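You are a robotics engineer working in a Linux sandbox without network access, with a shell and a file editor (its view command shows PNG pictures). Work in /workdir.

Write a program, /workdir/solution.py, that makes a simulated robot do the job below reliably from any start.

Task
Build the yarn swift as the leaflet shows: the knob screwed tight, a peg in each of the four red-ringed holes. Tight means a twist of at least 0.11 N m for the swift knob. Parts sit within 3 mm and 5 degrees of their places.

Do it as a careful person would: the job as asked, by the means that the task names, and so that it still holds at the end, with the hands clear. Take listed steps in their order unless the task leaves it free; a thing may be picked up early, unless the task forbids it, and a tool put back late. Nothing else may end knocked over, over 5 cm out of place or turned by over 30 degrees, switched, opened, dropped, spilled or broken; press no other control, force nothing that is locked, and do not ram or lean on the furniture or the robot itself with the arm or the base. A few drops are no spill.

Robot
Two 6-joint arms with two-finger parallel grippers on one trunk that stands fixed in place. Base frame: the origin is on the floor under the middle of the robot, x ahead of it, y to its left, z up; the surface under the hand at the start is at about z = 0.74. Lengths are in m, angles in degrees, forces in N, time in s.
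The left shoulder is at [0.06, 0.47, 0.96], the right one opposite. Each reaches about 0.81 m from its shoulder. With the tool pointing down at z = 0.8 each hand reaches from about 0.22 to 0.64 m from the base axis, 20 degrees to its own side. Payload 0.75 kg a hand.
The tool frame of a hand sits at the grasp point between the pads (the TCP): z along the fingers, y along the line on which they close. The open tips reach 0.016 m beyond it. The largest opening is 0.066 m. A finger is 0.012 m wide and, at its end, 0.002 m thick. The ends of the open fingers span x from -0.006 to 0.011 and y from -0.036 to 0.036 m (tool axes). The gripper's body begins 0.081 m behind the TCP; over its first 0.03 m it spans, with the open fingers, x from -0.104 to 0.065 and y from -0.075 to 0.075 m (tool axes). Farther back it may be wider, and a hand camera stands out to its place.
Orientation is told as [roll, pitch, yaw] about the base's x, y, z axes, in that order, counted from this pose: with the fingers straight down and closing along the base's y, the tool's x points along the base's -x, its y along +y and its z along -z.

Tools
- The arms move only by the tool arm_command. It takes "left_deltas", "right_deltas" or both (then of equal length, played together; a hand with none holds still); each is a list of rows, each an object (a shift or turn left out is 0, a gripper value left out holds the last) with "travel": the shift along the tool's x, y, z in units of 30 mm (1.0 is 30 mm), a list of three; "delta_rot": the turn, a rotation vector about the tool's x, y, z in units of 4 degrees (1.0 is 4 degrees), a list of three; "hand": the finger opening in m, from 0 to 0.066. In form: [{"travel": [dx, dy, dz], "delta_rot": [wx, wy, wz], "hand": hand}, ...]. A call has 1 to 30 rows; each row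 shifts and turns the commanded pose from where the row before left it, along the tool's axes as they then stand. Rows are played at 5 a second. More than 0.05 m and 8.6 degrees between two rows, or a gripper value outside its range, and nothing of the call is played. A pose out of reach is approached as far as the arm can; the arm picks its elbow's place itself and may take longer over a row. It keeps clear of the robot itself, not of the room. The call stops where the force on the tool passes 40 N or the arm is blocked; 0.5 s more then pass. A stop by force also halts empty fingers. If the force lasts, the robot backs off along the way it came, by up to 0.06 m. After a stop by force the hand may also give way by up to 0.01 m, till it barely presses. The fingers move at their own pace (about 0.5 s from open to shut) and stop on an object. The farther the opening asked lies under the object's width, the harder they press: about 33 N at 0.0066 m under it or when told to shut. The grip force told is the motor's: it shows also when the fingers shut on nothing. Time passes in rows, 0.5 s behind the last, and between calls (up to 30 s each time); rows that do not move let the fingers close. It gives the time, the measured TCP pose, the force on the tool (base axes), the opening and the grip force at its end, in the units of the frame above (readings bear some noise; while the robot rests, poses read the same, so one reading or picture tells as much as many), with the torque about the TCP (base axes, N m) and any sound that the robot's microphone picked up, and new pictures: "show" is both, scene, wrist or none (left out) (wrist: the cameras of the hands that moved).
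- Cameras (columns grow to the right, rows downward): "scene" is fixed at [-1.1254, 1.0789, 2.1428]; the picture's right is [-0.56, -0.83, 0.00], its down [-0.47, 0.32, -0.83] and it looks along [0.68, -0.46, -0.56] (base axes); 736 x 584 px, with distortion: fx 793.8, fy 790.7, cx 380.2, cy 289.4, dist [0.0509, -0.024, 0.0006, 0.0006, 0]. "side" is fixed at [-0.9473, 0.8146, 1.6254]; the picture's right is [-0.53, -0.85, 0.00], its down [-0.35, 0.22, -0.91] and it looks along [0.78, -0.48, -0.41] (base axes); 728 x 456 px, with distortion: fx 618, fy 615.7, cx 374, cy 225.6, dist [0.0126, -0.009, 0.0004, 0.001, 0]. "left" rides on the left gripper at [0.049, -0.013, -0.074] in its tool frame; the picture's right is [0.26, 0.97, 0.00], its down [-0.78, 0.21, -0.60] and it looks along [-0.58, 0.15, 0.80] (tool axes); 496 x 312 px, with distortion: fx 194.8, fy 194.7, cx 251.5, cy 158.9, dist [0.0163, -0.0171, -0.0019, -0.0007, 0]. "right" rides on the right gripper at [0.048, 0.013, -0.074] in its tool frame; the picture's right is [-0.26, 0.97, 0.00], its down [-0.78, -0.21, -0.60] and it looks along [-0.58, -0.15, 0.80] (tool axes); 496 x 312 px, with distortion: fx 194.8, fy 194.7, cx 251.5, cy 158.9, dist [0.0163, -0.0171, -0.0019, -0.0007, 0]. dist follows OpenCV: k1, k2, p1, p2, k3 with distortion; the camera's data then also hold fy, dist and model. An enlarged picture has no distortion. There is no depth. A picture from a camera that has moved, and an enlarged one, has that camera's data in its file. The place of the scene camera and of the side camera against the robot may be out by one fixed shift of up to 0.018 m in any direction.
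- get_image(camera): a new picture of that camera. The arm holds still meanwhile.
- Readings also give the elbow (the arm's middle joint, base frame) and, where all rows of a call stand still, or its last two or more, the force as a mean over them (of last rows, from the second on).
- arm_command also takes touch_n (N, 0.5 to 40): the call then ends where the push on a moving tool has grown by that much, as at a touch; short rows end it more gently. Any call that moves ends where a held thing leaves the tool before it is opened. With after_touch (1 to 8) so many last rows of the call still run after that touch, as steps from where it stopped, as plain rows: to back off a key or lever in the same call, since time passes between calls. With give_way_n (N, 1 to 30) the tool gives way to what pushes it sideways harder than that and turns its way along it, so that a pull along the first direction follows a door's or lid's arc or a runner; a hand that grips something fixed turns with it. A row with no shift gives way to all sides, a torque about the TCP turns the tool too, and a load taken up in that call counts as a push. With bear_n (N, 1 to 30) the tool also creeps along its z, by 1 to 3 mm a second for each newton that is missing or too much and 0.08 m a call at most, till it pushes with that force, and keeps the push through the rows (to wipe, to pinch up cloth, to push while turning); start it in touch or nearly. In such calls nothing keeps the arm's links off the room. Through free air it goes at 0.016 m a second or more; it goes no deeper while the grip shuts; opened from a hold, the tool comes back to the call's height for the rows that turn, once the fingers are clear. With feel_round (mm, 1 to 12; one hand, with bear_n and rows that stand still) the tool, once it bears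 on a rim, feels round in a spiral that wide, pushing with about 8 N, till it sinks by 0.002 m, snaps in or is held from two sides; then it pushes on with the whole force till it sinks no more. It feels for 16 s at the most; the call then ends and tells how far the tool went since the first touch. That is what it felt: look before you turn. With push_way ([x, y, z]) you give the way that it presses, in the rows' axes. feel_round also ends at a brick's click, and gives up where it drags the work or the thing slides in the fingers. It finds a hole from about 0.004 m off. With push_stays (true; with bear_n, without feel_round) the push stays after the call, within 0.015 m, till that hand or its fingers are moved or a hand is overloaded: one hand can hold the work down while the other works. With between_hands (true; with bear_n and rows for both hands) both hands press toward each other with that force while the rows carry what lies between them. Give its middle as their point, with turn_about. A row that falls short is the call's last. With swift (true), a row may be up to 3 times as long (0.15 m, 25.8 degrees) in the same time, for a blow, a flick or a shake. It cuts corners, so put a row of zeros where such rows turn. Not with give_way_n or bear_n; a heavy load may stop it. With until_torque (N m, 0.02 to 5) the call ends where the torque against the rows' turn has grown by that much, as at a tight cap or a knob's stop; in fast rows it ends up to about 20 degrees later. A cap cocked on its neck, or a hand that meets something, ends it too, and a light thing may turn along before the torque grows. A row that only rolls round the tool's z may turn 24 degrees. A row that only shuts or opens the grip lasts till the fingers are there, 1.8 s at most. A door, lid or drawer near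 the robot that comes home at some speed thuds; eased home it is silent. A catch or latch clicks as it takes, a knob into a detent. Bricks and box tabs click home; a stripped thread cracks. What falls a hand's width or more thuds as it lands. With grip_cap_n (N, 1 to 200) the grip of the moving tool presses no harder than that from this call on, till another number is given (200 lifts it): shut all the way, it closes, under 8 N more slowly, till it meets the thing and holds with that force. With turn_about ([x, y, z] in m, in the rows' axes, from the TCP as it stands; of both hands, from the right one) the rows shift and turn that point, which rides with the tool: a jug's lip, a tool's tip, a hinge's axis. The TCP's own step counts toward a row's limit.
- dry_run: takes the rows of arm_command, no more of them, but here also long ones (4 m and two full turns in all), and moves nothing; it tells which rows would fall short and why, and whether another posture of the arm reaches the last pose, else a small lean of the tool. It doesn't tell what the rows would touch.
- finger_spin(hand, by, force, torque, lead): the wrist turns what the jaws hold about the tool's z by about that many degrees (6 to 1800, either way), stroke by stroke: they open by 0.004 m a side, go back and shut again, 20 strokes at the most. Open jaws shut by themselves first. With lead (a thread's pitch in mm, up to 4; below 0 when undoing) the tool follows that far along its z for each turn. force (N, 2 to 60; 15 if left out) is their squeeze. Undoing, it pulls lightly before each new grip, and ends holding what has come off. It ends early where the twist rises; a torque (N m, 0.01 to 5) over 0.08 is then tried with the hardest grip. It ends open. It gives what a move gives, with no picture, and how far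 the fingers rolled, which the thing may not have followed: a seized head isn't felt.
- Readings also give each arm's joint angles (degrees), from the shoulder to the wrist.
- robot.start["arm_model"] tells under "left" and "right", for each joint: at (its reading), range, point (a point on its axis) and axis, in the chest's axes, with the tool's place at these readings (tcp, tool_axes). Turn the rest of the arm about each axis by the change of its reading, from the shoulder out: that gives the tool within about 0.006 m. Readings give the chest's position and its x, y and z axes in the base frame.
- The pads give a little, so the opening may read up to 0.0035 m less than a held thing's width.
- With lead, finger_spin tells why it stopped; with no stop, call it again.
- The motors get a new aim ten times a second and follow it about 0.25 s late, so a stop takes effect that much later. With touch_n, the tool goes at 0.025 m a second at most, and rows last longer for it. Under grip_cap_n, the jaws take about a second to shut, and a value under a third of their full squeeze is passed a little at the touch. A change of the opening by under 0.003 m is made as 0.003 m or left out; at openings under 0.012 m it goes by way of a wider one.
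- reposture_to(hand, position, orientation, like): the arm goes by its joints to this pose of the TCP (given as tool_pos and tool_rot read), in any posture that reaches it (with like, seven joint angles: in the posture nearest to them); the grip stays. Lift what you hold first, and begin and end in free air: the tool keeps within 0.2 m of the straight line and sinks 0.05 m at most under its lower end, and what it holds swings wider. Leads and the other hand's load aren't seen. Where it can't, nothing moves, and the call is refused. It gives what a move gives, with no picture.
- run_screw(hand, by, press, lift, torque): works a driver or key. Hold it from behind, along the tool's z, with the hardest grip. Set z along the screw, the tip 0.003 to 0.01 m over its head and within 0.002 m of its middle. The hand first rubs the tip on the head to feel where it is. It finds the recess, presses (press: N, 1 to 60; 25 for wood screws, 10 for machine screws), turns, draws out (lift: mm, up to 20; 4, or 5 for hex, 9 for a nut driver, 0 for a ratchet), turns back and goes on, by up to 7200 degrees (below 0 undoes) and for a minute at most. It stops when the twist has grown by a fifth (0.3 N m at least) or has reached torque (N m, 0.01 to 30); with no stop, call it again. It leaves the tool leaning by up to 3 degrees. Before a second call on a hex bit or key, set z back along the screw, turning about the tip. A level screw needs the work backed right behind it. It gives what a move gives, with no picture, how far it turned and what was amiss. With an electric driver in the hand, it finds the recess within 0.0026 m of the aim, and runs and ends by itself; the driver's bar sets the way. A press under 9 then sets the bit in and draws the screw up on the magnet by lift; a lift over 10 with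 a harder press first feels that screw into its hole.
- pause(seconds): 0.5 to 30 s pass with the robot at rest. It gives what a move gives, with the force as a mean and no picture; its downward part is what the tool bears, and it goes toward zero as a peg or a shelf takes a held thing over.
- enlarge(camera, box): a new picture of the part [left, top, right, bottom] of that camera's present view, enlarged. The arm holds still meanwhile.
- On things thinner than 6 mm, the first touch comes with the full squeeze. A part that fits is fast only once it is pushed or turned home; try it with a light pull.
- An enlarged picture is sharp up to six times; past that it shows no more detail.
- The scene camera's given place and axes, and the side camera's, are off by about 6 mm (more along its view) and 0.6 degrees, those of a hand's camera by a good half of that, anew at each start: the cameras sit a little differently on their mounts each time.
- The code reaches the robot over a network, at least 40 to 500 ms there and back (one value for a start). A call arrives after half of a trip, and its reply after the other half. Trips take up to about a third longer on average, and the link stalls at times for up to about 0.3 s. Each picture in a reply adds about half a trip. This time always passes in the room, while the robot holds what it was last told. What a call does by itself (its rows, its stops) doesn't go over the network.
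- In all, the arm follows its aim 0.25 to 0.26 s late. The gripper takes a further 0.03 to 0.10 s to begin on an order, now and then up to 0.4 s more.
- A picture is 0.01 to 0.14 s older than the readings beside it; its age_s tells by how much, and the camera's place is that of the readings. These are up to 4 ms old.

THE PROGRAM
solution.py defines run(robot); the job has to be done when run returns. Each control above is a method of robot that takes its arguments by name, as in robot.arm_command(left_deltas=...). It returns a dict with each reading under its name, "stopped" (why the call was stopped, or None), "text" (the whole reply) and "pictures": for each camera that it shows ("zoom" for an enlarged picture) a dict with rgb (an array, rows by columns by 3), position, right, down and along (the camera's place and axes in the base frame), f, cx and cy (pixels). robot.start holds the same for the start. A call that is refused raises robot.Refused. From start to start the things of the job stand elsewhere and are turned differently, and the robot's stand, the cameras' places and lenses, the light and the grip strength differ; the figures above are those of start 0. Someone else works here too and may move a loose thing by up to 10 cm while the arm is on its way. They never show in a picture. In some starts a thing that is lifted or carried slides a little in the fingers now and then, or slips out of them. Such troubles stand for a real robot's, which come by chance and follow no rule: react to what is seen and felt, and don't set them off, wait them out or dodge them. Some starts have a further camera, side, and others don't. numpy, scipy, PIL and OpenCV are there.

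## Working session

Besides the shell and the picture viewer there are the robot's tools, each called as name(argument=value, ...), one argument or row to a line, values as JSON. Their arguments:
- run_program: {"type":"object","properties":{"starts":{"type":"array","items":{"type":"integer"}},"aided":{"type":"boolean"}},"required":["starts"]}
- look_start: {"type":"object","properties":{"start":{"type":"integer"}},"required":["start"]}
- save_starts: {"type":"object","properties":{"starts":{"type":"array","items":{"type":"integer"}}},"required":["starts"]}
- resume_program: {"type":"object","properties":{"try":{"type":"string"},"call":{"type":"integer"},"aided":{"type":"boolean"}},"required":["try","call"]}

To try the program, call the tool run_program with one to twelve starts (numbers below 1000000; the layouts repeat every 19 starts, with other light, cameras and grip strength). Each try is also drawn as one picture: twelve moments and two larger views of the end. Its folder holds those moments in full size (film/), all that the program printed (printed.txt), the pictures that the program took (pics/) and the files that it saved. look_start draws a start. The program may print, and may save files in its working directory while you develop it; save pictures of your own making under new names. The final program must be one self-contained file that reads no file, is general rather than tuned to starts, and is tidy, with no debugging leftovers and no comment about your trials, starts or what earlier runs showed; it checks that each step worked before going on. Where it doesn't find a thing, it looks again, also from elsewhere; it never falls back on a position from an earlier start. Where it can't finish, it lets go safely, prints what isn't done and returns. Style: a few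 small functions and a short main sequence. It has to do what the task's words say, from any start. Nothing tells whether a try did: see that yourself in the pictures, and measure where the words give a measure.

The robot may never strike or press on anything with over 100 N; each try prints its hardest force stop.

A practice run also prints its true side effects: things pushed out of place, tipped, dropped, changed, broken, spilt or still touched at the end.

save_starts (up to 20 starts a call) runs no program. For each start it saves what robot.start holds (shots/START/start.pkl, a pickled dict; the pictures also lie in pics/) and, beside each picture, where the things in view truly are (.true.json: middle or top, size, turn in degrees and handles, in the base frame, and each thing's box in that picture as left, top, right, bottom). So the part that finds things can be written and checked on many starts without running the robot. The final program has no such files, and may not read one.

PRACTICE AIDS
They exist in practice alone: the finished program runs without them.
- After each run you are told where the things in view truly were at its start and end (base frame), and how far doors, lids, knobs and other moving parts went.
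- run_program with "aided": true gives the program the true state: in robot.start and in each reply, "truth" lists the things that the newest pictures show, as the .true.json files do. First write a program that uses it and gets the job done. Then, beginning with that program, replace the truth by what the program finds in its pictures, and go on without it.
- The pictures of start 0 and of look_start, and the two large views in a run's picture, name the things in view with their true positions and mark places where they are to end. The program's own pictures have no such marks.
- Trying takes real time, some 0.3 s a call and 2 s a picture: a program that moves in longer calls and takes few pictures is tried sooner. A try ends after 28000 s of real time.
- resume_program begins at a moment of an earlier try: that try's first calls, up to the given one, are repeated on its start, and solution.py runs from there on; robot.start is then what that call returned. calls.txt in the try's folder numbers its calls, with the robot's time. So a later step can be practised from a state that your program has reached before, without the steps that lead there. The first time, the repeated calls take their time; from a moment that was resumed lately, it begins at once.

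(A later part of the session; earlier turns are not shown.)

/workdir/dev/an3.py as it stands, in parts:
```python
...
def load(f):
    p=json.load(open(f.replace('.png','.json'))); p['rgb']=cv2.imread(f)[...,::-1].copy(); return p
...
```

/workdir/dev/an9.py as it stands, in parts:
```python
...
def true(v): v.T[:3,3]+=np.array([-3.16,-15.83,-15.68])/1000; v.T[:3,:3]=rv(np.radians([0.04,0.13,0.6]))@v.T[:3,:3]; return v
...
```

```bash
cd /workdir && for f in tools.py tail.py watchdog.py build.sh mock3.py off.py ov.py state.py; do echo "=== $f"; cat dev/$f; done
```

```text
=== tools.py


# ---- dev only
import pickle, time
np.set_printoptions(precision=2, suppress=True, linewidth=220)
LOG = open('log.txt', 'w'); PICS = []; REC = []
def log(*a): print(*a, file=LOG, flush=True)
def dump(): pickle.dump(PICS, open('pics.pkl', 'wb')); pickle.dump(REC, open('rec.pkl', 'wb'))
def mm(T): return np.round(T[:3, 3] * 1000, 1)
def desc(T): return f'{mm(T)} yaw {heading(T) / DEG:.1f} tilt {np.degrees(T[:2, 2] * np.sign(T[2, 2])).round(1)}'
TAG = ['']
_look = Arm.look
def look(self):
    v = _look(self); PICS.append(dict(tag=TAG[0], side=self.side, rgb=v.rgb.astype(np.uint8), lens=v.lens, joints=v.joints, tool=v.tool, camera=v.camera, opening=self.opening(), mount=self.mount, bench=self.bench, offsets=self.offsets)); return v
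Arm.look = look
_play = Arm.play
def play(self, path, *a, **k):
    _play(self, path, *a, **k); r = self.reply; s = self.side; cmd = self.forward(self.aim + self.offsets)[0]; T = self.pose(); dq = np.degrees(self.aim - self.inverse(self.reading()))
    REC.append(dict(side=s, aim=self.aim, q=self.inverse(self.reading()), t=r['t'], force=r[s + '_force'], tag=TAG[0], jr=np.array(r[s + '_joint angles'])[JOINTS], T=T, cmd=cmd))
    log('  ', s[0], len(path), r['t'], 'at', desc(T), 'lag', np.round((T - cmd)[:3, 3] * 1000, 1), dq.round(1), 'F', r[s + '_force'], 'open', r[s + '_opening'], r['stopped'] or '', 'SHORT' if 'out of reach' in r['text'] else '')
Arm.play = play
def truth(robot, name): return [t for t in robot.start.get('truth', []) if t['name'] == name]
=== tail.py
_run = run; T0 = time.time()
def run(robot):
    try: _run(robot); log('END', round(time.time() - T0))
    finally: dump()
=== watchdog.py
import threading as _th, os as _os, signal as _sg
def _alarm(*a): raise SystemExit('watchdog')
try: _sg.signal(_sg.SIGALRM,_alarm); _sg.alarm(WATCH)
except Exception: pass
_t=_th.Timer(WATCH+20,lambda:_os._exit(3)); _t.daemon=True; _t.start()
=== build.sh
#!/bin/bash
# build.sh secs file... -> solution.py
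cd /workdir; W=$1; shift; (echo "WATCH=$W"; cat dev/watchdog.py; for f in "$@"; do cat dev/$f.py; done) > solution.py
=== mock3.py
"""Runs solution.py against the kinematic stand-in; vision is stubbed by a tiny world model."""
import sys; sys.path.insert(0,'/workdir/dev')
from mock import *
os.makedirs('/tmp/mock',exist_ok=True); os.chdir('/tmp/mock')
def up(*names):
    f=sys._getframe(1)
    while f:
        if f.f_code.co_name in names: return f
        f=f.f_back
class Rb(Robot):
    strokes=0
    def reply(s,**k): return dict(Robot.reply(s,**k),stopped=None,text='',left_force=[0,0,0],right_force=[0,0,0],t=s.n,right_wrist_torque=[0,0,0.3])
    def arm_command(s,**k):
        r=Robot.arm_command(s,**k)
        for h in s.K:
            if s.r[h+'_opening']==0:
                f=up('close_on'); r[h+'_opening']=s.r[h+'_opening']=(f.f_locals['width'] if f else 0.032)-0.0015
        if 'until_torque' in k:
            s.strokes+=1
            if s.strokes>2: r['stopped']='torque'
        return r
    def get_image(s,camera):
        p=dict(s.start['pictures'][camera]); P0,Ra=pose(s.start,camera); P1,Rb_=s.P[camera]; D=Rb_@Ra.T
        p['position']=P1+D@(np.array(p['position'])-P0)
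        for k in('right','down','along'): p[k]=D@np.array(p[k])
        return s.reply(pictures={camera:p})
for st in sys.argv[1:]:
    g={}; exec(compile(open('/workdir/solution.py').read(),'solution.py','exec'),g); rb=Rb(int(st)); t=time.time()
    names={'foot':'swift foot','collar':'bearing collar','pale arm':'pale swift arm','dark arm':'dark swift arm','knob':'swift knob','peg tray':'peg tray'}
    W={}
    for k,n in names.items():
        th=[x for x in rb.start['truth'] if x['name']==n]
        if th: th=th[0]; W[k]=g['upright']((*th['centre'][:2],th['foot_top_z'][0]),np.radians(th['yaw']+(90 if k=='peg tray' else 0)))
    W.setdefault('collar',g['upright']((0.5,-0.15,0.74))); W.setdefault('knob',g['upright']((0.4,-0.2,0.74)))
    real_search,real_fit,done=g['View'].search,g['View'].fit,set()
    def search(s,shape,poses,*a,**k):
        key=(shape.name,sys._getframe(1).f_code.co_name,sys._getframe(1).f_lineno)
        if key not in done:
            done.add(key); t0=time.time(); real_search(s,shape,poses,*a,**k)
            if time.time()-t0>1: print('slow',key,round(time.time()-t0,1))
        who=key[1]
        if who=='sight_foot': return 1.0,W['foot']
        if who=='locate_foot':
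            W['foot']=g['facing'](g['WORK'],g['heading'](poses[len(poses)//2]),np.pi/2); return 1.0,W['foot']
        if who in('find','find_tray'): return 1.0,W[shape.name]
        if who=='locate_swift': return 1.0,W.setdefault('swift',poses[0])
        return 1.0,poses[len(poses)//2]
    def fit(s,shape,T,*a,**k):
        key=('fit',shape.name,sys._getframe(1).f_lineno)
        if key not in done: done.add(key); real_fit(s,shape,T,*a,**k)
        return T,1.0
    real_colour=g['View'].colour
    def colour(s,tint,points):
        real_colour(s,tint,points)
        if tint.__name__=='grey': return points[:,1].mean()
        d=points[-1]-points[0]; return abs(d@W['swift'][:3,0])
    real_turn=g['turn_swift']
    def turn_swift(arm,swift,by,*a,**k):
        real_turn(arm,swift,by,*a,**k); W['swift']=W['swift']@g['upright'](yaw=by)
    g['View'].search,g['View'].fit,g['View'].colour,g['turn_swift']=search,fit,colour,turn_swift
    g['run'](rb); print(st,'ok',rb.n,'calls',round(time.time()-t,1),'s')
=== off.py
"""offline helpers"""
import sys,pickle,json,glob,os; sys.path.insert(0,'/workdir/dev')
exec(open('/workdir/dev/core.py').read())
from sheet import sheet
from lay import things
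np.set_printoptions(precision=2,suppress=True,linewidth=220)
def mm(T): return np.round(T[:3,3]*1000,1)
def desc(T): return f'{mm(T)} yaw {heading(T) / DEG:.1f} tilt {np.degrees(T[:2, 2] * np.sign(T[2, 2])).round(1)}'
def view_of(d):
    K=d['lens']; v=View(dict(rgb=d['rgb'],f=K[0,0],fy=K[1,1],cx=K[0,2],cy=K[1,2],dist=np.zeros(5)),d['joints'],d['tool'],d['camera'],d.get('bench')); v.d=d; [v.hide(place(v.tool,f)) for f in fingers(d['opening'])]; return v
def pics(run): return pickle.load(open(f'/workdir/runs/{run}/pics.pkl','rb'))
def draw(v,shape,T,scale=2,col=(0,255,0),im=None,step=0.002,found=False):
    if im is None: im=cv2.resize(v.rgb.astype(np.uint8),None,fx=scale,fy=scale,interpolation=cv2.INTER_CUBIC)
    U=v.pixels(place(T,shape.outline((np.linalg.inv(T)@v.camera)[:3,3],step)[0]))
    for us,c in ((U,col),)+(((v.edges(shape,T,2)[1],(255,0,255)),) if found else ()):
        for u in us:
            if np.abs(u).max()<1500: cv2.circle(im,tuple(np.round(((u+0.5)*scale-0.5)*16).astype(int).tolist()),10,c,-1,cv2.LINE_AA,4)
    return im
def masked(v):
    im=v.rgb.copy(); cs,_=cv2.findContours(v.free,cv2.RETR_LIST,cv2.CHAIN_APPROX_NONE); cv2.drawContours(im,cs,-1,(255,0,0),1); return im
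def tpose(t): return upright((*t['centre'][:2],t['foot_top_z'][0]),t.get('yaw',0)*DEG)
def crop(im,u,w,h,scale=2):
    x,y=((np.array(u)+0.5)*scale).astype(int); im=cv2.copyMakeBorder(im,h,h,w,w,0); return im[y+h//2:y+h//2+h,x+w//2:x+w//2+w].copy()
SH={s.name:s for s in (FOOT,COLLAR,PALE,DARK,KNOB,PEG,RING,SWIFT,TRAY)}
def overlay(d,scale=4,size=(480,400),at=None):
    v=view_of(d); im=cv2.resize((255*(v.rgb/255.)**0.75).astype(np.uint8),None,fx=scale,fy=scale,interpolation=cv2.INTER_CUBIC); c=at
    for k in ('held','lying'):
        if k in d:
            n,T,_=d[k]; im=draw(v,SH[n],T,scale,im=im,step=0.003); c=v.pixels(place(T,[0,0,0.01]))[0] if c is None else c
    if 'goal' in d:
        for u in v.pixels(place(d['goal'],ring(0.0045,0,count=16))): cv2.circle(im,tuple(((u+.5)*scale-.5).round().astype(int).tolist()),1,(255,0,0),-1)
    return crop(im,(250,120) if c is None else c,*size,scale)
=== ov.py
exec(open('/workdir/dev/off.py').read())
if len(sys.argv)<3:
    P=pics(sys.argv[1]); print(' '.join(f"{i}:{p['tag']}{'H' if 'held' in p else ''}{'L' if 'lying' in p else ''}{'G' if 'goal' in p else ''}" for i,p in enumerate(P) if p['tag']!='foot'))
else:
    ims=[];tags=[]; sc=float(os.environ.get('S',4))
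    for run,idx in zip(sys.argv[1::2],sys.argv[2::2]):
        P=pics(run)
        for i in eval(idx): ims.append(overlay(P[i],sc,(440,360))); tags.append(f"{run[4:]} {i} {P[i]['tag']}")
    sheet(ims,'/workdir/pics/sheet.png',size=(440,360),tags=tags)
=== state.py
"""state.py run call_time -> dev/st.py : the arms' state for a resumed try"""
import sys,pickle,numpy as np
run,t=sys.argv[1],float(sys.argv[2]); n=int(run.split('start')[1])
P=pickle.load(open(f'/workdir/runs/{run}/pics.pkl','rb')); R=pickle.load(open(f'/workdir/runs/{run}/rec.pkl','rb'))
s=pickle.load(open(f'/workdir/shots/{n}/start.pkl','rb'))
keep={k:v for k,v in s.items() if k.startswith(('left_','right_','chest','arm_model'))}
keep['pictures']={k:{a:np.array(s['pictures'][k][a]).tolist() for a in ('position','right','down','along')} for k in ('left','right')}
arms={}
for side in ('left','right'):
    p=[p for p in P if p['side']==side][-1]; r=[r for r in R if r['side']==side and r['t']<=t][-1]
    arms[side]=dict(offsets=p['offsets'].tolist(),mount=p['mount'].tolist(),bench=np.array(p['bench']).tolist(),aim=r['aim'].tolist())
open('/workdir/dev/st.py','w').write(f'''
FIRST={keep!r}
ARMS={arms!r}
def resumed(robot):
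    class Fake: start=FIRST
    out=[]
    for side in ('left','right'):
        a=Arm(Fake,side); a.robot,a.reply=robot,robot.start
        for k,v in ARMS[side].items(): setattr(a,k,np.array(v))
        out.append(a)
    return out
''')
```

```bash
cd /workdir && ls runs/017_start1 && for s in 1; do grep -vE "^   " runs/017_start$s/log.txt | grep -v "^foot [0-9]" | cut -c1-170; done
```

```text
calls.txt
film
film.png
log.txt
pics
pics.pkl
printed.txt
rec.pkl
solution.py
== foot 0.0 0.0 0
CAL left [505.6 116.  740. ] yaw 11.3 tilt [0. 0.] [ 0.22 -0.03 -0.07 -0.61  0.75  1.82] [ 1.7 -2.1 -0.4] 3.6 9
foot at 0.67 0.95 [412.3 -33.4 740.7] yaw -35.4 tilt [0.2 0. ]
foot at 0.69 0.96 [412.7 -31.  740.6] yaw -35.8 tilt [0.2 0.1]
foot at 0.68 0.89 [413.7 -31.7 740.7] yaw -35.7 tilt [0.2 0. ]
== collar 153.4 2.1 171
CAL right [415.9 -30.3 740. ] yaw 54.9 tilt [0. 0.] [ 0.37 -0.34  0.9  -1.03 -1.49 -1.48] [ 2.1 -1.7 -1.9] 7.4 9
tray 0.87 0.96 [ 480.7 -324.   739.7] yaw 4.7 tilt [0. 0.]
find collar 0.94 [ 535. -302.  744.] yaw -0.0 tilt [0. 0.]
lying collar 0.99 0.83 [ 530.6 -304.7  746.3] yaw 0.0 tilt [-0. -0.]
grip [ 530.6 -304.7  768.8] yaw -60.6 tilt [-9.6 17.1] 5.4
lying collar 0.99 0.95 [ 530.8 -304.   744.3] yaw -60.6 tilt [-0.  0.]
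held collar 0.53 0.74 [ 0.16 -1.75 -0.75] [-0.02  0.01 -0.  ] [ 7.8  0.2 21.4]
held collar 0.6 0.79 [ 0.43  0.13 -0.46] [0.05 0.   0.  ] [ 7.6  0.3 22. ]
foot at 0.32 0.86 [416.4 -30.3 740.1] yaw 54.8 tilt [ 0.1 -0.1]
held collar 0.6 0.85 [-0.33 -0.04  0.3 ] [-0.04  0.   -0.01] [ 7.8  0.3 21.6]
SEAT collar nudge 0 left -0.8 -0.5 off [-0.84  0.08] F 5.4
== pale arm 157.8 307.1 364
foot at 0.69 0.95 [414.4 -32.1 740.6] yaw -35.6 tilt [0.1 0. ]
find pale arm 0.9 [552.2 408.4 744. ] yaw 6.0 tilt [0. 0.]
lying pale arm 0.65 0.87 [547.7 408.1 747.7] yaw 5.8 tilt [0.2 0. ]
lying pale arm 0.63 0.9 [547.2 408.  747.4] yaw 5.8 tilt [0.2 0. ]
held pale arm 0.57 0.88 [ 0.45  0.08 -0.91] [0.14 0.06 0.06] [-17.5  -0.9  28.3]
held pale arm 0.45 0.8 [ 0.85  0.05 -0.36] [ 0.05  0.03 -0.03] [-18.2  -0.9  28.9]
foot at 0.21 0.59 [414.8 -32.1 740.2] yaw -35.7 tilt [ 0. -0.]
held pale arm 0.43 0.77 [0.21 0.13 3.93] [-0.   -6.43  0.49] [-19.6  -0.8  25.2]
SEAT pale arm nudge 0 left 0.5 4.4 off [-0.51 -0.54] F 2.3
== dark arm 406.9 311.4 513
lying pale arm 0.45 0.7 [415.5 -32.4 782.1] yaw 0.7 tilt [ 0. -0.]
find dark arm 0.2 [510.2  93.7 744. ] yaw 55.0 tilt [0. 0.]
find dark arm 0.72 [541.8 474.2 744. ] yaw 6.0 tilt [0. 0.]
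lying dark arm 0.56 0.9 [542.1 473.8 746.1] yaw 5.8 tilt [0. 0.]
lying dark arm 0.57 0.89 [541.2 473.7 746.1] yaw 5.8 tilt [-0.  0.]
held dark arm 0.48 0.87 [-0.91 -1.5   1.  ] [-0.07  0.48  0.08] [-19.   -0.8  24.8]
held dark arm 0.53 0.87 [ 2.33 -0.04 -1.67] [-0.01 -0.44  0.09] [-20.7  -0.9  27.1]
lying pale arm 0.55 0.47 [409.8 -31.  783. ] yaw 1.1 tilt [-0.5  0. ]
held dark arm 0.52 0.89 [ 0.11 -0.02  0.17] [0.02 0.1  0.03] [-20.8  -0.9  27. ]
SEAT dark arm nudge 0 left 8.6 8.8 off [ 0.65 -0.55] F 6.4
== joint 503.4 311.4 639
lying swift 0.68 0.76 [418.2 -30.1 782. ] yaw 0.8 tilt [ 0.  -0.1]
foot at 0.41 0.6 [418.2 -30.6 740.3] yaw 54.8 tilt [ 0.1 -0. ]
PRESS 0.1 8.7
PRESS 0.0 6.4
== knob 507.5 571.6 712
lying swift 0.68 0.71 [418.2 -29.8 781.8] yaw 0.7 tilt [ 0.  -0.1]
foot at 0.43 0.63 [418.1 -30.7 740.1] yaw 54.8 tilt [ 0.1 -0. ]
find knob 0.99 [ 526. -180.  744.] yaw -0.0 tilt [0. 0.]
lying knob 1.0 0.76 [ 529.5 -174.2  739.4] yaw 0.0 tilt [-0. -0.]
tray 0.87 0.97 [ 480.7 -323.8  739.7] yaw 4.7 tilt [0. 0.]
grip [ 529.5 -174.2  761.9] yaw 52.2 tilt [-0. -0.] 6.7
lying knob 0.98 0.75 [ 529.8 -173.5  735.7] yaw 52.3 tilt [-0.  0.]
held knob 0.61 0.62 [ 0.11 -0.39  1.06] [-0. -0.  0.] [ 0.8 -0.  20.3]
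held knob 0.58 0.69 [-0.29  0.14  0.25] [ 0.01 -0.   -0.  ] [ 1.1  0.1 20.1]
foot at 0.28 0.73 [417.5 -30.4 739.4] yaw 54.9 tilt [ 0.2 -0.2]
held knob 0.58 0.64 [-0.42  0.24  0.68] [ 0.02 -0.    0.  ] [ 1.5  0.3 19.4]
SEAT knob nudge 0 left 6.2 6.9 off [-1.75 -0.37] F 7.6
stroke [417.4 -33.  823.3] yaw -82.6 tilt [0.1 0.2] 0.06 0.0307 135 None
stroke [417.2 -29.8 821. ] yaw -82.4 tilt [-0.1 -0.1] 0.06 0.0307 135 None
stroke [417.6 -29.9 821. ] yaw -82.6 tilt [-0.1 -0.3] 0.03 0.0304 135 None
stroke [417.6 -29.5 821.1] yaw -82.2 tilt [-0.2 -0.2] 0.04 0.0304 135 None
stroke [416.9 -33.6 816.4] yaw -82.4 tilt [0.4 0.4] 0.0 0.03 135 None
stroke [416.2 -33.4 817.4] yaw -82.6 tilt [0.5 0.5] 0.04 0.03 135 None
stroke [416.3 -30.9 819.8] yaw -82.3 tilt [0.3 0.2] 0.04 0.03 135 None
stroke [416.3 -30.9 820.8] yaw -82.4 tilt [0.4 0.2] 0.05 0.03 135 None
stroke [413.9 -29.9 820.2] yaw 21.8 tilt [0.3 0.3] -0.11 0.03 31 stopped in row 10 (right hand): the torque grew by the amount asked; the commanded pose is now the measur
creep 0.14
creep 0.13
creep 0.16
creep 0.2
creep 0.22
== peg 1 507.5 732.8 997
lying swift 0.63 0.59 [415.8 -28.5 781.8] yaw 75.4 tilt [0.1 0.2]
foot at 0.37 0.65 [415.2 -30.  739.8] yaw 23.9 tilt [0.1 0.1]
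by 38.6
lying swift 0.63 0.52 [417.6 -28.5 781.7] yaw 29.1 tilt [0.  0.2]
foot at 0.29 0.64 [415.3 -29.9 739.9] yaw 24.0 tilt [0. 0.]
by -5.1
tray 0.87 0.95 [ 480.8 -324.2  739.7] yaw 4.7 tilt [0. 0.]
grip [ 394.  -366.4  809.7] yaw 57.2 tilt [ -8.  -12.5] 6.2
lying peg 0.9 0.76 [ 392.1 -366.9  749.4] yaw 57.2 tilt [-0.1  0. ]
held peg 0.55 0.66 [ 0.44 -0.08 -0.75] [ 0.56  0.   -0.  ] [18.1  0.8 57. ]
held peg 0.6 0.72 [ 0.18 -0.16 -0.03] [-0.14  0.   -0.  ] [18.   0.7 57.1]
ring 0.96 [ 282.2 -101.7  797.7] yaw 29.1 tilt [0. 0.]
held peg 0.57 0.66 [ 0.85 -0.46 -0.11] [-0.31  0.   -0.  ] [17.2  0.2 57.4]
ring 0.33 [ 281.5 -106.8  791.8] yaw 29.2 tilt [0.2 0.7]
SEAT peg 0 left -1.8 off [-2.23  0.1 ] F -0.9 [ 282.5 -101.2  797.6] yaw 29.1 tilt [0. 0.]
lying peg 0.98 0.82 [ 285.3 -105.9  782.3] yaw 29.1 tilt [ 0.  -0.1]
== peg 2 507.5 894.9 1252
lying swift 0.69 0.73 [415.1 -29.9 781.6] yaw 30.7 tilt [ 0. -0.]
foot at 0.23 0.52 [415.4 -30.2 739.9] yaw 24.0 tilt [0. 0.]
by -96.7
lying swift 0.63 0.56 [416.9 -28.9 781.5] yaw 25.2 tilt [0.1 0.1]
foot at 0.27 0.58 [415.5 -29.8 740.1] yaw 24.0 tilt [-0. -0.]
by -1.3
tray 0.91 0.96 [ 494.1 -320.7  739.7] yaw 5.0 tilt [0. 0.]
grip [ 467.3 -358.2  809.7] yaw 55.3 tilt [ -8.4 -12.2] 6.2
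lying peg 0.92 0.78 [ 465.7 -358.9  749.3] yaw 55.3 tilt [-0.1  0. ]
held peg 0.38 0.72 [-0.2  -1.8  -1.16] [ 0.03  0.   -0.  ] [18.4  0.7 57.8]
held peg 0.58 0.8 [-0.14  0.    0.03] [-0.03  0.   -0.  ] [18.5  0.7 57.7]
ring 0.95 [276.7 -92.7 797.5] yaw 25.2 tilt [0. 0.]
held peg 0.55 0.7 [-0.24 -0.43  0.05] [-0.4  0.   0. ] [18.7  0.2 57.6]
ring 0.39 [274.9 -94.  793.7] yaw 25.1 tilt [-0.1  0.3]
SEAT peg 0 left 0.1 off [-2.24 -0.06] F 1.0 [276.9 -92.7 797.4] yaw 25.2 tilt [0. 0.]
lying peg 0.91 0.82 [277.9 -93.3 784.9] yaw 25.3 tilt [ 0.1 -0.1]
== peg 3 507.5 1056.2 1525
lying swift 0.65 0.77 [414.7 -30.4 781.4] yaw -64.7 tilt [ 0.1 -0.1]
foot at 0.26 0.58 [415.4 -29.8 740.1] yaw 23.9 tilt [ 0. -0.]
by -91.3
lying swift 0.59 0.56 [416.  -33.  781.5] yaw -63.9 tilt [-0. -0.]
foot at 0.22 0.52 [416.  -30.8 740. ] yaw 24.0 tilt [ 0. -0.]
by -2.2
tray 0.93 0.94 [ 510.1 -318.9  739.7] yaw 6.6 tilt [0. 0.]
grip [ 543.9 -350.3  809.7] yaw 53.9 tilt [ -8.7 -12. ] 6.2
lying peg 0.89 0.74 [ 542.2 -351.3  749.3] yaw 53.9 tilt [-0.  0.]
held peg 0.55 0.59 [-0.05  0.05 -1.41] [-0.09  0.   -0.  ] [15.3  0.4 57.7]
held peg 0.57 0.73 [ 0.21 -0.15 -0.05] [-0.07  0.   -0.01] [15.1  0.2 57.8]
ring 0.96 [277.3 -91.8 797.5] yaw 26.1 tilt [0. 0.]
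held peg 0.55 0.59 [ 0.29 -0.1  -0.03] [-0.05  0.   -0.  ] [14.8  0.1 57.9]
ring 0.35 [274.5 -89.7 793. ] yaw 26.2 tilt [-0.  -0.1]
SEAT peg 0 left -0.5 off [-2.24 -0.01] F 3.5 [277.2 -91.3 797.4] yaw 26.1 tilt [0. 0.]
lying peg 0.94 0.79 [276.6 -89.2 784.2] yaw 26.1 tilt [ 0.1 -0.1]
== peg 4 507.5 1205.1 1782
lying swift 0.6 0.58 [415.7 -32.1 781.5] yaw -65.3 tilt [ 0.  -0.1]
foot at 0.23 0.85 [415.3 -30.2 740.2] yaw 24.0 tilt [ 0. -0.]
by -90.8
lying swift 0.57 0.57 [417.3 -28.7 781.4] yaw -154.6 tilt [0.1 0. ]
foot at 0.27 0.55 [415.4 -29.9 740. ] yaw 23.9 tilt [-0. -0.]
by -1.4
tray 0.85 0.92 [ 521.3 -315.6  739.7] yaw 8.0 tilt [0. 0.]
grip [ 615.4 -337.6  809.7] yaw 93.4 tilt [  0.9 -14.8] 6.8
lying peg 0.94 0.67 [ 615.1 -339.1  749.1] yaw 93.4 tilt [-0.1 -0. ]
held peg 0.57 0.64 [ 0.51  0.46 -1.03] [-0.34  0.   -0.  ] [16.2 -0.3 58.2]
held peg 0.58 0.82 [-0.24  0.62 -0.05] [ 0.3  0.  -0. ] [16.4  0.4 58.2]
ring 0.92 [277.9 -92.2 797.4] yaw 25.4 tilt [0. 0.]
held peg 0.57 0.72 [-1.01 -0.25  0.25] [-0.32  0.    0.  ] [17.3  0.1 57.7]
ring 0.32 [274.9 -92.1 793.9] yaw 25.3 tilt [0.1 0. ]
SEAT peg 0 left 0.1 off [-2.24 -0.05] F 3.0 [278.2 -92.7 797.4] yaw 25.4 tilt [0. 0.]
lying peg 0.91 0.9 [277.  -91.9 785.2] yaw 25.4 tilt [ 0.  -0.1]
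END 2022
```

```bash
cd /workdir && awk '/== peg 1/,/== peg 2/' runs/017_start1/log.txt | awk '/^tray/,0' | cut -c1-175 | head -40; echo; awk '/== peg 2/,/== peg 3/' runs/017_start14/log.txt | awk '/^tray/,0' | cut -c1-175 | head -24; for s in 1 14 5; do grep "^tray" runs/017_start$s/log.txt; done; grep "^tray" runs/016_start0/log.txt
```

```text
tray 0.87 0.95 [ 480.8 -324.2  739.7] yaw 4.7 tilt [0. 0.]
grip [ 394.  -366.4  809.7] yaw 57.2 tilt [ -8.  -12.5] 6.2
   r 14 794.4 at [ 402.2 -367.8  896.4] yaw 58.2 tilt [ -8.1 -13.7] lag [ 8.2 -1.4  1.7] [ 1.3 -1.   1.5 -1.8 -0.6  3.3] F [0.7, 0.1, 3.2] open 0.032  
lying peg 0.9 0.76 [ 392.1 -366.9  749.4] yaw 57.2 tilt [-0.1  0. ]
   r 1 795.8 at [ 393.4 -367.6  889.7] yaw 57.7 tilt [ -7.3 -13.1] lag [ 6.9 -1.5 -5. ] [ 1.3 -2.   1.2 -2.1 -0.2  3.6] F [5.7, 1.3, -0.4] open 0.032  
   r 1 796.9 at [ 393.5 -367.5  884.4] yaw 57.2 tilt [ -8.5 -13.1] lag [ 7.7 -1.6  1.7] [ 1.4 -0.9  1.2 -2.2 -0.5  3.6] F [0.3, -0.2, 2.3] open 0.032  
   r 1 798.1 at [ 393.2 -366.6  872.6] yaw 57.3 tilt [ -8.3 -12.6] lag [ 8.5 -1.   1.9] [ 1.2 -1.   1.5 -1.9 -0.6  3.2] F [0.4, 0.4, 2.8] open 0.032  
   r 1 799.3 at [ 392.  -366.8  860.8] yaw 57.3 tilt [ -8.3 -12.5] lag [ 8.1 -1.   2.2] [ 1.1 -0.8  1.4 -1.8 -0.6  3.2] F [0.9, 0.6, 3.2] open 0.032  
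   r 1 800.5 at [ 392.2 -366.1  851.2] yaw 57.4 tilt [ -8.3 -12.5] lag [ 8.3 -0.2  2.3] [ 1.  -0.7  1.4 -1.8 -0.4  3.2] F [0.4, 0.6, 2.3] open 0.032  
   r 1 801.6 at [ 391.7 -366.2  843.8] yaw 57.5 tilt [ -8.2 -12.4] lag [7.9 0.2 2.4] [ 0.9 -0.6  1.4 -1.8 -0.5  3.3] F [0.0, -0.5, 2.7] open 0.032  
   r 1 802.8 at [ 392.3 -366.2  838.2] yaw 57.2 tilt [ -8.3 -12.5] lag [8.4 0.6 2.4] [ 0.8 -0.6  1.3 -1.9 -0.4  3.2] F [1.2, 0.4, 2.2] open 0.032  
   r 1 804.0 at [ 391.  -366.4  835. ] yaw 57.2 tilt [ -8.3 -12.5] lag [7.3 0.9 3.4] [ 0.7 -0.3  1.1 -1.9 -0.4  3.2] F [0.7, -0.4, 1.5] open 0.032  
   r 1 805.2 at [ 389.4 -367.4  829.3] yaw 57.4 tilt [ -7.4 -12.3] lag [4.9 0.3 1.2] [ 0.8 -0.6  1.  -1.7 -0.8  3.1] F [-1.9, -0.2, 1.3] open 0.032  
   r 1 806.4 at [ 390.  -367.1  828.5] yaw 57.1 tilt [ -7.4 -12.4] lag [3.1 0.2 0.3] [ 0.7 -0.6  0.8 -1.7 -0.8  2.9] F [-3.9, -1.4, 1.2] open 0.032  
   r 1 807.5 at [ 392.8 -366.7  828.7] yaw 57.1 tilt [ -7.6 -12.5] lag [3.9 0.4 0.5] [ 0.8 -0.7  1.  -1.8 -1.   2.9] F [-4.2, -0.4, 0.8] open 0.032  
   r 1 808.7 at [ 395.8 -365.8  828.8] yaw 57.3 tilt [ -8.4 -13. ] lag [7.3 1.4 2.6] [ 0.9 -0.6  1.3 -2.7 -0.9  4. ] F [-0.3, 0.0, 2.5] open 0.032  
   r 1 809.9 at [ 393.9 -367.9  827.4] yaw 56.8 tilt [ -8.1 -12.4] lag [8.3 0.3 1.2] [ 1.  -1.   1.6 -2.  -0.9  2.9] F [1.8, -0.1, 0.7] open 0.032  
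   r 1 811.1 at [ 393.4 -367.9  827.3] yaw 57.1 tilt [ -8.  -12.3] lag [ 9.3 -0.6  1.1] [ 1.1 -1.1  1.9 -1.8 -1.1  3. ] F [1.7, 0.2, 0.3] open 0.032  
   r 1 812.3 at [ 390.9 -366.8  826.2] yaw 57.2 tilt [ -7.7 -12.5] lag [ 7.9 -0.4  0. ] [ 1.1 -1.2  1.7 -2.1 -1.1  3.3] F [3.6, 0.4, 0.3] open 0.032  
   r 1 813.5 at [ 390.8 -366.7  826.1] yaw 57.2 tilt [ -7.7 -12.5] lag [ 6.6 -0.2 -0.1] [ 1.1 -1.1  1.5 -2.2 -1.2  3.2] F [1.3, -0.4, 0.1] open 0.032  
   r 1 814.6 at [ 390.7 -367.   826. ] yaw 57.2 tilt [ -7.7 -12.4] lag [ 5.2 -0.3 -0.2] [ 1.  -1.   1.3 -2.  -1.2  3. ] F [-1.7, -0.7, 0.4] open 0.032  
   r 1 815.8 at [ 391.9 -366.7  826. ] yaw 57.3 tilt [ -8.  -12.3] lag [ 5.  -0.2 -0.1] [ 0.9 -0.9  1.2 -1.8 -0.9  2.8] F [1.4, -0.3, -1.4] open 0.032  
   r 1 817.0 at [ 393.4 -366.9  826. ] yaw 57.3 tilt [ -8.5 -12.3] lag [ 6.4 -0.3  1.8] [ 0.9 -0.6  1.2 -1.6 -0.8  2.8] F [-2.7, -1.0, 2.2] open 0.032  
   r 1 818.2 at [ 393.7 -366.8  826. ] yaw 57.3 tilt [ -8.5 -12.3] lag [ 8.1 -0.3  1.8] [ 0.9 -0.7  1.4 -1.5 -0.7  2.7] F [-1.7, -1.4, 1.1] open 0.032  
   r 1 819.4 at [ 393.3 -365.3  826.1] yaw 57.3 tilt [ -8.5 -12.8] lag [9.2 1.2 1.9] [ 0.9 -0.9  1.6 -2.3 -0.6  3.5] F [-0.4, 0.0, 0.2] open 0.032  
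   r 1 820.5 at [ 392.  -366.9  825.8] yaw 57.6 tilt [ -8.  -12.8] lag [9.1 1.1 1.6] [ 1.  -1.   1.7 -2.4 -0.9  4. ] F [0.5, 0.7, -1.3] open 0.032  
   r 1 821.7 at [ 391.7 -368.1  824.7] yaw 57.1 tilt [ -8.2 -12.4] lag [ 8.7 -0.   2.6] [ 1.  -0.7  1.5 -2.  -0.8  3.4] F [0.3, -0.8, 1.8] open 0.032  
   r 1 822.9 at [ 391.5 -368.1  824.5] yaw 57.1 tilt [ -8.2 -12.4] lag [ 8.3 -1.2  2.4] [ 1.2 -0.6  1.3 -2.  -0.6  3.6] F [-0.1, 0.2, 2.7] open 0.032  
   r 1 824.1 at [ 391.3 -367.2  824.2] yaw 57.2 tilt [ -8.2 -12.4] lag [ 7.6 -1.4  2.1] [ 1.2 -0.5  1.1 -2.1 -0.5  3.7] F [-2.8, -0.9, 0.6] open 0.032  
   r 1 825.3 at [ 390.8 -367.   821.5] yaw 57.2 tilt [ -7.7 -12.4] lag [ 6.6 -1.4  1.3] [ 1.1 -0.6  1.2 -1.9 -0.8  3.5] F [-4.0, -0.7, 1.8] open 0.032  
   r 1 826.4 at [ 390.7 -366.7  818.7] yaw 57.3 tilt [ -7.4 -12.4] lag [ 5.5 -1.2  0.5] [ 1.1 -0.8  1.3 -1.8 -1.2  3.4] F [-3.8, 0.3, 1.5] open 0.032  
   r 1 827.6 at [ 391.4 -366.4  817.2] yaw 57.2 tilt [ -7.5 -12.4] lag [ 6.2 -0.9  1. ] [ 1.1 -0.8  1.4 -1.8 -1.2  3.2] F [-2.2, -1.1, 1.5] open 0.032  
   r 1 828.8 at [ 392.1 -366.2  815.5] yaw 57.3 tilt [ -7.6 -12.4] lag [ 6.8 -0.7  1.3] [ 1.  -0.8  1.5 -1.7 -1.2  3.2] F [-2.0, -0.3, 1.8] open 0.032  
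   r 1 830.0 at [ 392.4 -366.2  812.4] yaw 57.2 tilt [ -7.6 -12.3] lag [ 7.2 -0.7  0.2] [ 1.  -1.   1.5 -1.8 -1.   3.2] F [-2.6, -0.6, 1.8] open 0.032  
   r 1 831.2 at [ 393.1 -366.2  812.1] yaw 57.3 tilt [ -7.7 -12.4] lag [ 7.9 -0.7  1.9] [ 1.1 -0.8  1.6 -1.7 -1.2  3.2] F [-0.9, -0.5, 2.5] open 0.032  
   r 1 832.3 at [ 393.3 -366.1  810.5] yaw 57.2 tilt [ -7.7 -12.4] lag [ 8.1 -0.6  2.3] [ 1.  -0.7  1.7 -1.6 -1.3  3. ] F [-0.4, -1.6, 2.7] open 0.032  
   r 1 833.5 at [ 393.9 -365.9  808.1] yaw 57.2 tilt [ -7.7 -12.4] lag [ 8.7 -0.4  1.9] [ 1.  -0.8  1.8 -1.6 -1.3  3. ] F [-0.8, -0.8, 2.8] open 0.032  
   r 0 834.7 at [ 394.6 -364.9  808.4] yaw 57.2 tilt [ -8.1 -12.7] lag [9.3 0.5 2.2] [ 1.  -0.8  1.7 -2.4 -1.   3.9] F [0.9, -0.2, 3.0] open 0.0145  
   r 1 835.9 at [ 406.6 -362.5  817.9] yaw 58.0 tilt [ -9.  -13.9] lag [ 2.   0.2 -5.5] [ 0.6 -1.7  1.2 -1.4 -1.2  2.2] F [-0.5, -0.5, -4.3] open 0.0145  
   r 9 838.7 at [ 408.3 -363.8  852.2] yaw 58.1 tilt [ -9.4 -14.2] lag [ 3.7 -1.1 -6.3] [ 1.  -1.9  1.  -2.1 -0.6  3.3] F [0.9, 1.2, -4.1] open 0.0145  

tray 0.7 0.91 [ 541.9 -350.7  740.1] yaw 3.6 tilt [-0. -0.]
grip [ 514.1 -387.5  810.1] yaw 50.3 tilt [ -9.5 -11.4] 6.1
   r 14 1016.2 at [ 522.1 -384.7  898.6] yaw 51.1 tilt [ -9.4 -12.1] lag [8.  2.8 3.5] [ 0.1 -1.1  2.4 -0.7 -1.3  1. ] F [1.4, 0.6, 2.7] open 0.0319  
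lying peg 0.86 0.76 [ 512.1 -387.3  750.5] yaw 50.3 tilt [-0.  0.]
   r 1 1018.0 at [ 514.7 -386.4  888.4] yaw 51.0 tilt [ -8.7 -11.9] lag [ 7.9  3.2 -6.7] [ 0.1 -2.4  2.2 -1.1 -0.7  1.6] F [6.9, 0.6, -1.0] open 0.0319  
   r 1 1019.4 at [ 512.4 -389.   881.4] yaw 50.8 tilt [ -9.2 -11.8] lag [ 7.2  1.3 -1.7] [ 0.4 -1.7  2.2 -1.1 -1.3  1.9] F [4.3, 0.5, 0.3] open 0.0319  
   r 1 1020.7 at [ 513.1 -390.3  875.6] yaw 50.2 tilt [-10.3 -11.6] lag [ 8.  -1.1  4.5] [ 0.6 -0.7  1.9 -1.  -1.   1.9] F [0.6, 0.0, 1.6] open 0.0319  
   r 1 1022.0 at [ 512.8 -388.2  864.2] yaw 50.0 tilt [-10.2 -11.6] lag [ 8.7 -1.1  5.1] [ 0.7 -0.5  1.8 -1.1 -0.8  1.8] F [0.8, -0.8, 2.4] open 0.0319  
   r 1 1023.4 at [ 512.4 -387.   851.1] yaw 50.1 tilt [ -9.4 -11.3] lag [ 9.  -0.5  2.4] [ 0.5 -1.   2.2 -0.8 -1.1  1.3] F [-2.2, 0.2, 1.9] open 0.0319  
   r 1 1024.7 at [ 513.8 -385.6  845.2] yaw 50.5 tilt [ -9.8 -11.7] lag [10.5  1.1  3.7] [ 0.5 -1.   2.4 -1.4 -1.   1.9] F [0.4, 0.5, 3.0] open 0.0319  
   r 1 1026.0 at [ 511.5 -385.8  839.2] yaw 50.6 tilt [ -9.4 -11.7] lag [9.5 2.1 3.4] [ 0.4 -1.   2.4 -1.4 -1.2  2. ] F [-1.9, -0.7, 1.8] open 0.0319  
   r 1 1027.4 at [ 512.7 -386.   835.5] yaw 50.3 tilt [ -9.5 -11.6] lag [10.3  3.   3.8] [ 0.3 -1.   2.5 -1.4 -1.3  1.7] F [-0.9, 0.1, 1.6] open 0.0319  
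   r 1 1028.7 at [ 511.5 -386.3  833.6] yaw 50.4 tilt [ -9.4 -11.5] lag [9.5 3.6 5.2] [ 0.2 -0.8  2.4 -1.3 -1.5  1.6] F [0.4, 0.1, 2.6] open 0.0319  
   r 1 1030.0 at [ 511.2 -386.8  828.8] yaw 50.5 tilt [ -9.1 -11.4] lag [8.7 3.8 3.2] [ 0.1 -1.1  2.5 -1.2 -1.7  1.6] F [-2.1, -0.3, 1.6] open 0.0319  
   r 1 1031.4 at [ 511.1 -387.8  828. ] yaw 50.5 tilt [ -8.9 -11.4] lag [7.5 3.3 2.4] [ 0.2 -1.1  2.4 -1.2 -1.9  1.7] F [-3.0, 0.2, 2.2] open 0.0319  
   r 1 1032.7 at [ 513.6 -388.1  827.7] yaw 50.2 tilt [ -9.6 -11.3] lag [8.9 2.4 2.1] [ 0.3 -1.1  2.3 -1.2 -1.3  1.6] F [-0.4, 0.2, 1.7] open 0.0319  
   r 1 1034.0 at [ 513.  -388.3  826.9] yaw 50.1 tilt [ -9.6 -11.3] lag [9.6 1.4 1.3] [ 0.4 -1.3  2.4 -1.2 -1.2  1.6] F [2.6, -0.2, 1.3] open 0.0319  
   r 1 1035.4 at [ 511.9 -387.9  826.2] yaw 50.1 tilt [ -9.6 -11.2] lag [9.4 0.9 0.6] [ 0.4 -1.3  2.3 -1.1 -1.   1.4] F [3.4, -0.4, 1.1] open 0.0319  
   r 1 1036.7 at [ 511.9 -387.6  826. ] yaw 50.2 tilt [ -9.6 -11.2] lag [9.3 0.7 2.4] [ 0.4 -1.   2.3 -0.8 -1.2  1.3] F [0.6, -0.8, 1.0] open 0.0319  
   r 1 1038.1 at [ 512.1 -386.5  825.1] yaw 50.3 tilt [ -9.7 -11.5] lag [9.4 1.5 3.5] [ 0.4 -0.9  2.2 -1.1 -1.1  1.4] F [-0.6, -1.1, 2.1] open 0.0319  
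   r 1 1039.4 at [ 511.5 -386.5  823.8] yaw 50.2 tilt [ -9.6 -11.5] lag [8.8 2.1 4.2] [ 0.3 -0.7  2.1 -1.1 -1.2  1.1] F [-2.7, -0.9, 1.4] open 0.0319  
   r 1 1040.8 at [ 510.3 -386.4  822.1] yaw 50.6 tilt [ -9.1 -11.5] lag [7.  2.9 2.4] [ 0.1 -0.8  2.  -1.1 -1.3  1.3] F [-5.1, -0.3, 0.8] open 0.0319  
   r 1 1042.1 at [ 510.3 -386.4  820.9] yaw 50.7 tilt [ -9.  -11.5] lag [7.  2.9 3.2] [ 0.2 -0.8  2.2 -1.  -1.7  1.3] F [-4.1, 0.4, 1.3] open 0.0319  
   r 1 1043.4 at [ 510.7 -386.7  818.5] yaw 50.8 tilt [ -9.  -11.4] lag [7.4 2.7 2.9] [ 0.2 -0.9  2.2 -0.9 -1.6  1.4] F [-1.5, 0.0, 2.4] open 0.0319  
tray 0.87 0.96 [ 480.7 -324.   739.7] yaw 4.7 tilt [0. 0.]
tray 0.87 0.97 [ 480.7 -323.8  739.7] yaw 4.7 tilt [0. 0.]
tray 0.87 0.95 [ 480.8 -324.2  739.7] yaw 4.7 tilt [0. 0.]
tray 0.91 0.96 [ 494.1 -320.7  739.7] yaw 5.0 tilt [0. 0.]
tray 0.93 0.94 [ 510.1 -318.9  739.7] yaw 6.6 tilt [0. 0.]
tray 0.85 0.92 [ 521.3 -315.6  739.7] yaw 8.0 tilt [0. 0.]
tray 0.72 0.93 [ 528.5 -355.7  740.1] yaw 3.7 tilt [-0. -0.]
tray 0.74 0.93 [ 528.5 -355.   740.1] yaw 3.7 tilt [-0. -0.]
tray 0.66 0.91 [ 528.4 -355.5  740.1] yaw 3.7 tilt [-0. -0.]
tray 0.7 0.91 [ 541.9 -350.7  740.1] yaw 3.6 tilt [-0. -0.]
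tray 0.74 0.93 [ 555.6 -347.   740.1] yaw 4.4 tilt [-0. -0.]
tray 0.76 0.93 [ 565.8 -345.3  740.1] yaw 5.7 tilt [-0. -0.]
tray 0.78 0.95 [ 574.9 -344.8  740.1] yaw 6.4 tilt [-0. -0.]
tray 0.78 0.95 [ 575.1 -344.7  740.2] yaw 6.4 tilt [-0. -0.]
tray 0.78 0.97 [ 575.2 -345.   740.1] yaw 6.4 tilt [-0. -0.]
tray 0.73 0.93 [ 501.3 -345.1  740.2] yaw 7.6 tilt [-0. -0.]
tray 0.74 0.94 [ 501.6 -345.3  740.2] yaw 7.6 tilt [-0. -0.]
tray 0.7 0.92 [ 501.2 -344.9  740.2] yaw 7.6 tilt [-0. -0.]
tray 0.74 0.89 [ 514.7 -346.9  740.2] yaw 10.1 tilt [-0. -0.]
tray 0.75 0.89 [ 514.6 -346.8  740.3] yaw 10.1 tilt [-0. -0.]
tray 0.74 0.89 [ 514.7 -347.   740.2] yaw 10.1 tilt [-0. -0.]
tray 0.87 0.93 [ 463.8 -316.3  739.9] yaw 5.1 tilt [ 0. -0.]
tray 0.86 0.91 [ 463.6 -316.4  740. ] yaw 5.1 tilt [ 0. -0.]
tray 0.86 0.9 [ 463.9 -316.4  740. ] yaw 5.1 tilt [ 0. -0.]
tray 0.88 0.93 [ 465. -316.  740.] yaw 5.1 tilt [ 0. -0.]
tray 0.88 0.93 [ 467.2 -315.9  740. ] yaw 5.4 tilt [ 0. -0.]
tray 0.89 0.92 [ 469.4 -315.5  740. ] yaw 5.7 tilt [ 0. -0.]
```

```bash
cd /workdir && for r in 016_start0 016_start14 017_start{1,3,5,9,14,16,2,18}; do echo "#### $r"; grep -E "SEAT (pale|dark)|PRESS|TROUBLE|^== (joint|dark)" runs/$r/log.txt | cut -c1-150 | head -14; done; python3 - <<'E'
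import json,glob
f=sorted(glob.glob('/workdir/shots/16/pics/*scene*.true.json'))[0]
d=json.load(open(f))
for t in (d if isinstance(d,list) else d['things']):
    if 'arm' in t['name']: print(t)
E
```

```text
#### 016_start0
SEAT pale arm nudge 0 left -0.1 -0.1 off [-0.64 -0.48] F 1.5
== dark arm 380.2 274.6 483
SEAT dark arm nudge 0 left 7.2 7.6 off [3.1  3.01] F 8.2
PRESS 4.2 6.8
TROUBLE the swift is not where it was 620.9
TROUBLE the knob is not on the spindle 729.1
TROUBLE the foot is not where it was 849.8
TROUBLE the swift is not where it was 1400.4
#### 016_start14
SEAT pale arm nudge 0 left 0.4 0.6 off [0.27 0.11] F 0.7
== dark arm 383.7 262.4 468
SEAT dark arm nudge 0 left 11.7 13.5 off [-0.82 -0.47] F 5.7
SEAT dark arm nudge -0.0015 left 8.2 13.8 off [-5.22 -1.04] F 6.5
SEAT dark arm nudge 0.0015 left 20.6 20.6 off [4.3  0.58] F 7.8
TROUBLE the dark arm does not go onto the spindle 635.7
SEAT dark arm nudge 0 left 9.6 13.6 off [-1.07 -2.07] F 6.2
SEAT dark arm nudge -0.0015 left 10.7 12.6 off [-0.65 -0.41] F 5.5
PRESS 5.6 6.0
TROUBLE the foot is not where it was 1112.7
TROUBLE the foot is not where it was 1128.2
TROUBLE the foot is not where it was 1143.5
TROUBLE the foot is not where it was 1158.9
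#### 017_start1
SEAT pale arm nudge 0 left 0.5 4.4 off [-0.51 -0.54] F 2.3
== dark arm 406.9 311.4 513
SEAT dark arm nudge 0 left 8.6 8.8 off [ 0.65 -0.55] F 6.4
== joint 503.4 311.4 639
PRESS 0.1 8.7
PRESS 0.0 6.4
#### 017_start3
SEAT pale arm nudge 0 left 0.1 5.3 off [-0.33  0.77] F -1.3
SEAT pale arm nudge -0.0015 left -0.8 -0.5 off [-0.37 -0.88] F 1.9
== dark arm 370.3 239.8 491
SEAT dark arm nudge 0 left 12.2 19.2 off [ 1.35 -0.86] F 6.3
SEAT dark arm nudge -0.0015 left 5.6 6.6 off [2.37 0.43] F 8.8
== joint 507.6 239.8 716
PRESS 2.1 8.6
PRESS 1.8 6.5
TROUBLE the knob is not on the spindle 888.3
TROUBLE something is in the way of the fingers 922.2
TROUBLE something is in the way of the fingers 949.7
TROUBLE the knob is not in sight 1062.6
#### 017_start5
SEAT pale arm nudge 0 left 0.4 3.4 off [-0.57  1.77] F 1.9
== dark arm 367.1 250.0 476
SEAT dark arm nudge 0 left 5.2 9.0 off [-0.68  2.04] F 5.7
== joint 488.7 250.0 673
PRESS -0.6 6.2
PRESS -0.7 5.1
TROUBLE the peg does not sit right in the hand 846.8
TROUBLE the peg is not where it was 932.4
TROUBLE the peg is not where it was 958.1
TROUBLE the peg is not where it was 983.7
#### 017_start9
TROUBLE the collar does not sit right in the hand 239.2
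SEAT pale arm nudge 0 left -0.4 -0.1 off [0.34 0.06] F 1.3
== dark arm 586.7 468.5 708
SEAT dark arm nudge 0 left 11.6 13.7 off [0.75 1.84] F 5.4
== joint 682.8 468.5 837
PRESS -1.1 5.6
PRESS 1.4 6.5
TROUBLE the arms do not sit in each other 791.0
PRESS -1.4 10.2
PRESS 2.0 5.4
TROUBLE the arms do not sit in each other 908.0
PRESS -1.4 10.1
PRESS 1.7 7.3
TROUBLE the arms do not sit in each other 1023.8
#### 017_start14
SEAT pale arm nudge 0 left -0.4 -0.4 off [ 0.09 -1.08] F 0.9
== dark arm 383.0 258.1 491
SEAT dark arm nudge 0 left 7.1 11.7 off [-0.36 -1.58] F 7.0
== joint 515.9 258.1 696
PRESS -0.6 9.4
PRESS -0.8 8.2
TROUBLE the peg is not where it was 1450.7
TROUBLE the peg is not where it was 1477.8
TROUBLE the peg is not where it was 1506.1
TROUBLE the peg is not where it was 1533.2
#### 017_start16
SEAT pale arm nudge 0 left 0.2 4.9 off [-0.45  0.94] F 2.1
SEAT pale arm nudge -0.0015 left 0.0 0.3 off [-1.95 -0.04] F 4.0
== dark arm 508.4 324.9 652
SEAT dark arm nudge 0 left 6.9 7.2 off [1.47 1.23] F 6.8
== joint 629.7 324.9 812
PRESS 2.1 6.7
PRESS 5.2 5.5
TROUBLE the arms do not sit in each other 743.7
PRESS 2.1 7.9
PRESS 5.5 6.2
TROUBLE the arms do not sit in each other 869.7
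PRESS 2.1 8.1
PRESS 6.2 7.5
TROUBLE the arms do not sit in each other 994.4
#### 017_start2
SEAT pale arm nudge 0 left -0.5 3.6 off [ 1.41 -1.27] F 1.1
== dark arm 423.1 308.2 539
TROUBLE the left arm stopped in row 10 (left hand): the held thing left the tool; the commanded pose is now the measured one 482.5
TROUBLE something is in the way of the fingers 547.5
TROUBLE something is in the way of the fingers 623.4
TROUBLE something is in the way of the fingers 681.8
#### 017_start18
TROUBLE the collar is not where it was 160.7
SEAT pale arm nudge 0 left 2.4 12.4 off [10.11 -2.51] F 8.7
SEAT pale arm nudge -0.0015 left 0.3 1.0 off [-2.14 -0.27] F -1.7
TROUBLE the left arm cannot reach [ 0.4  -0.04  0.88] 492.4
TROUBLE the pale arm is not where it was 555.6
TROUBLE the left arm cannot reach [ 0.44 -0.05  0.84] 615.4
TROUBLE the left arm cannot reach [ 0.45 -0.06  0.84] 683.3
{'name': 'pale swift arm', 'centre': [0.55, 0.309, 0.754], 'size': [0.44, 0.028, 0.016], 'yaw': 5.0, 'tilt': 0, 'foot_top_z': [0.746, 0.762], 'box': [153, 324, 319, 427]}
{'name': 'dark swift arm', 'centre': [0.544, 0.374, 0.754], 'size': [0.44, 0.028, 0.016], 'yaw': 5.0, 'tilt': 0, 'foot_top_z': [0.746, 0.762], 'box': [132, 344, 300, 452]}
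```

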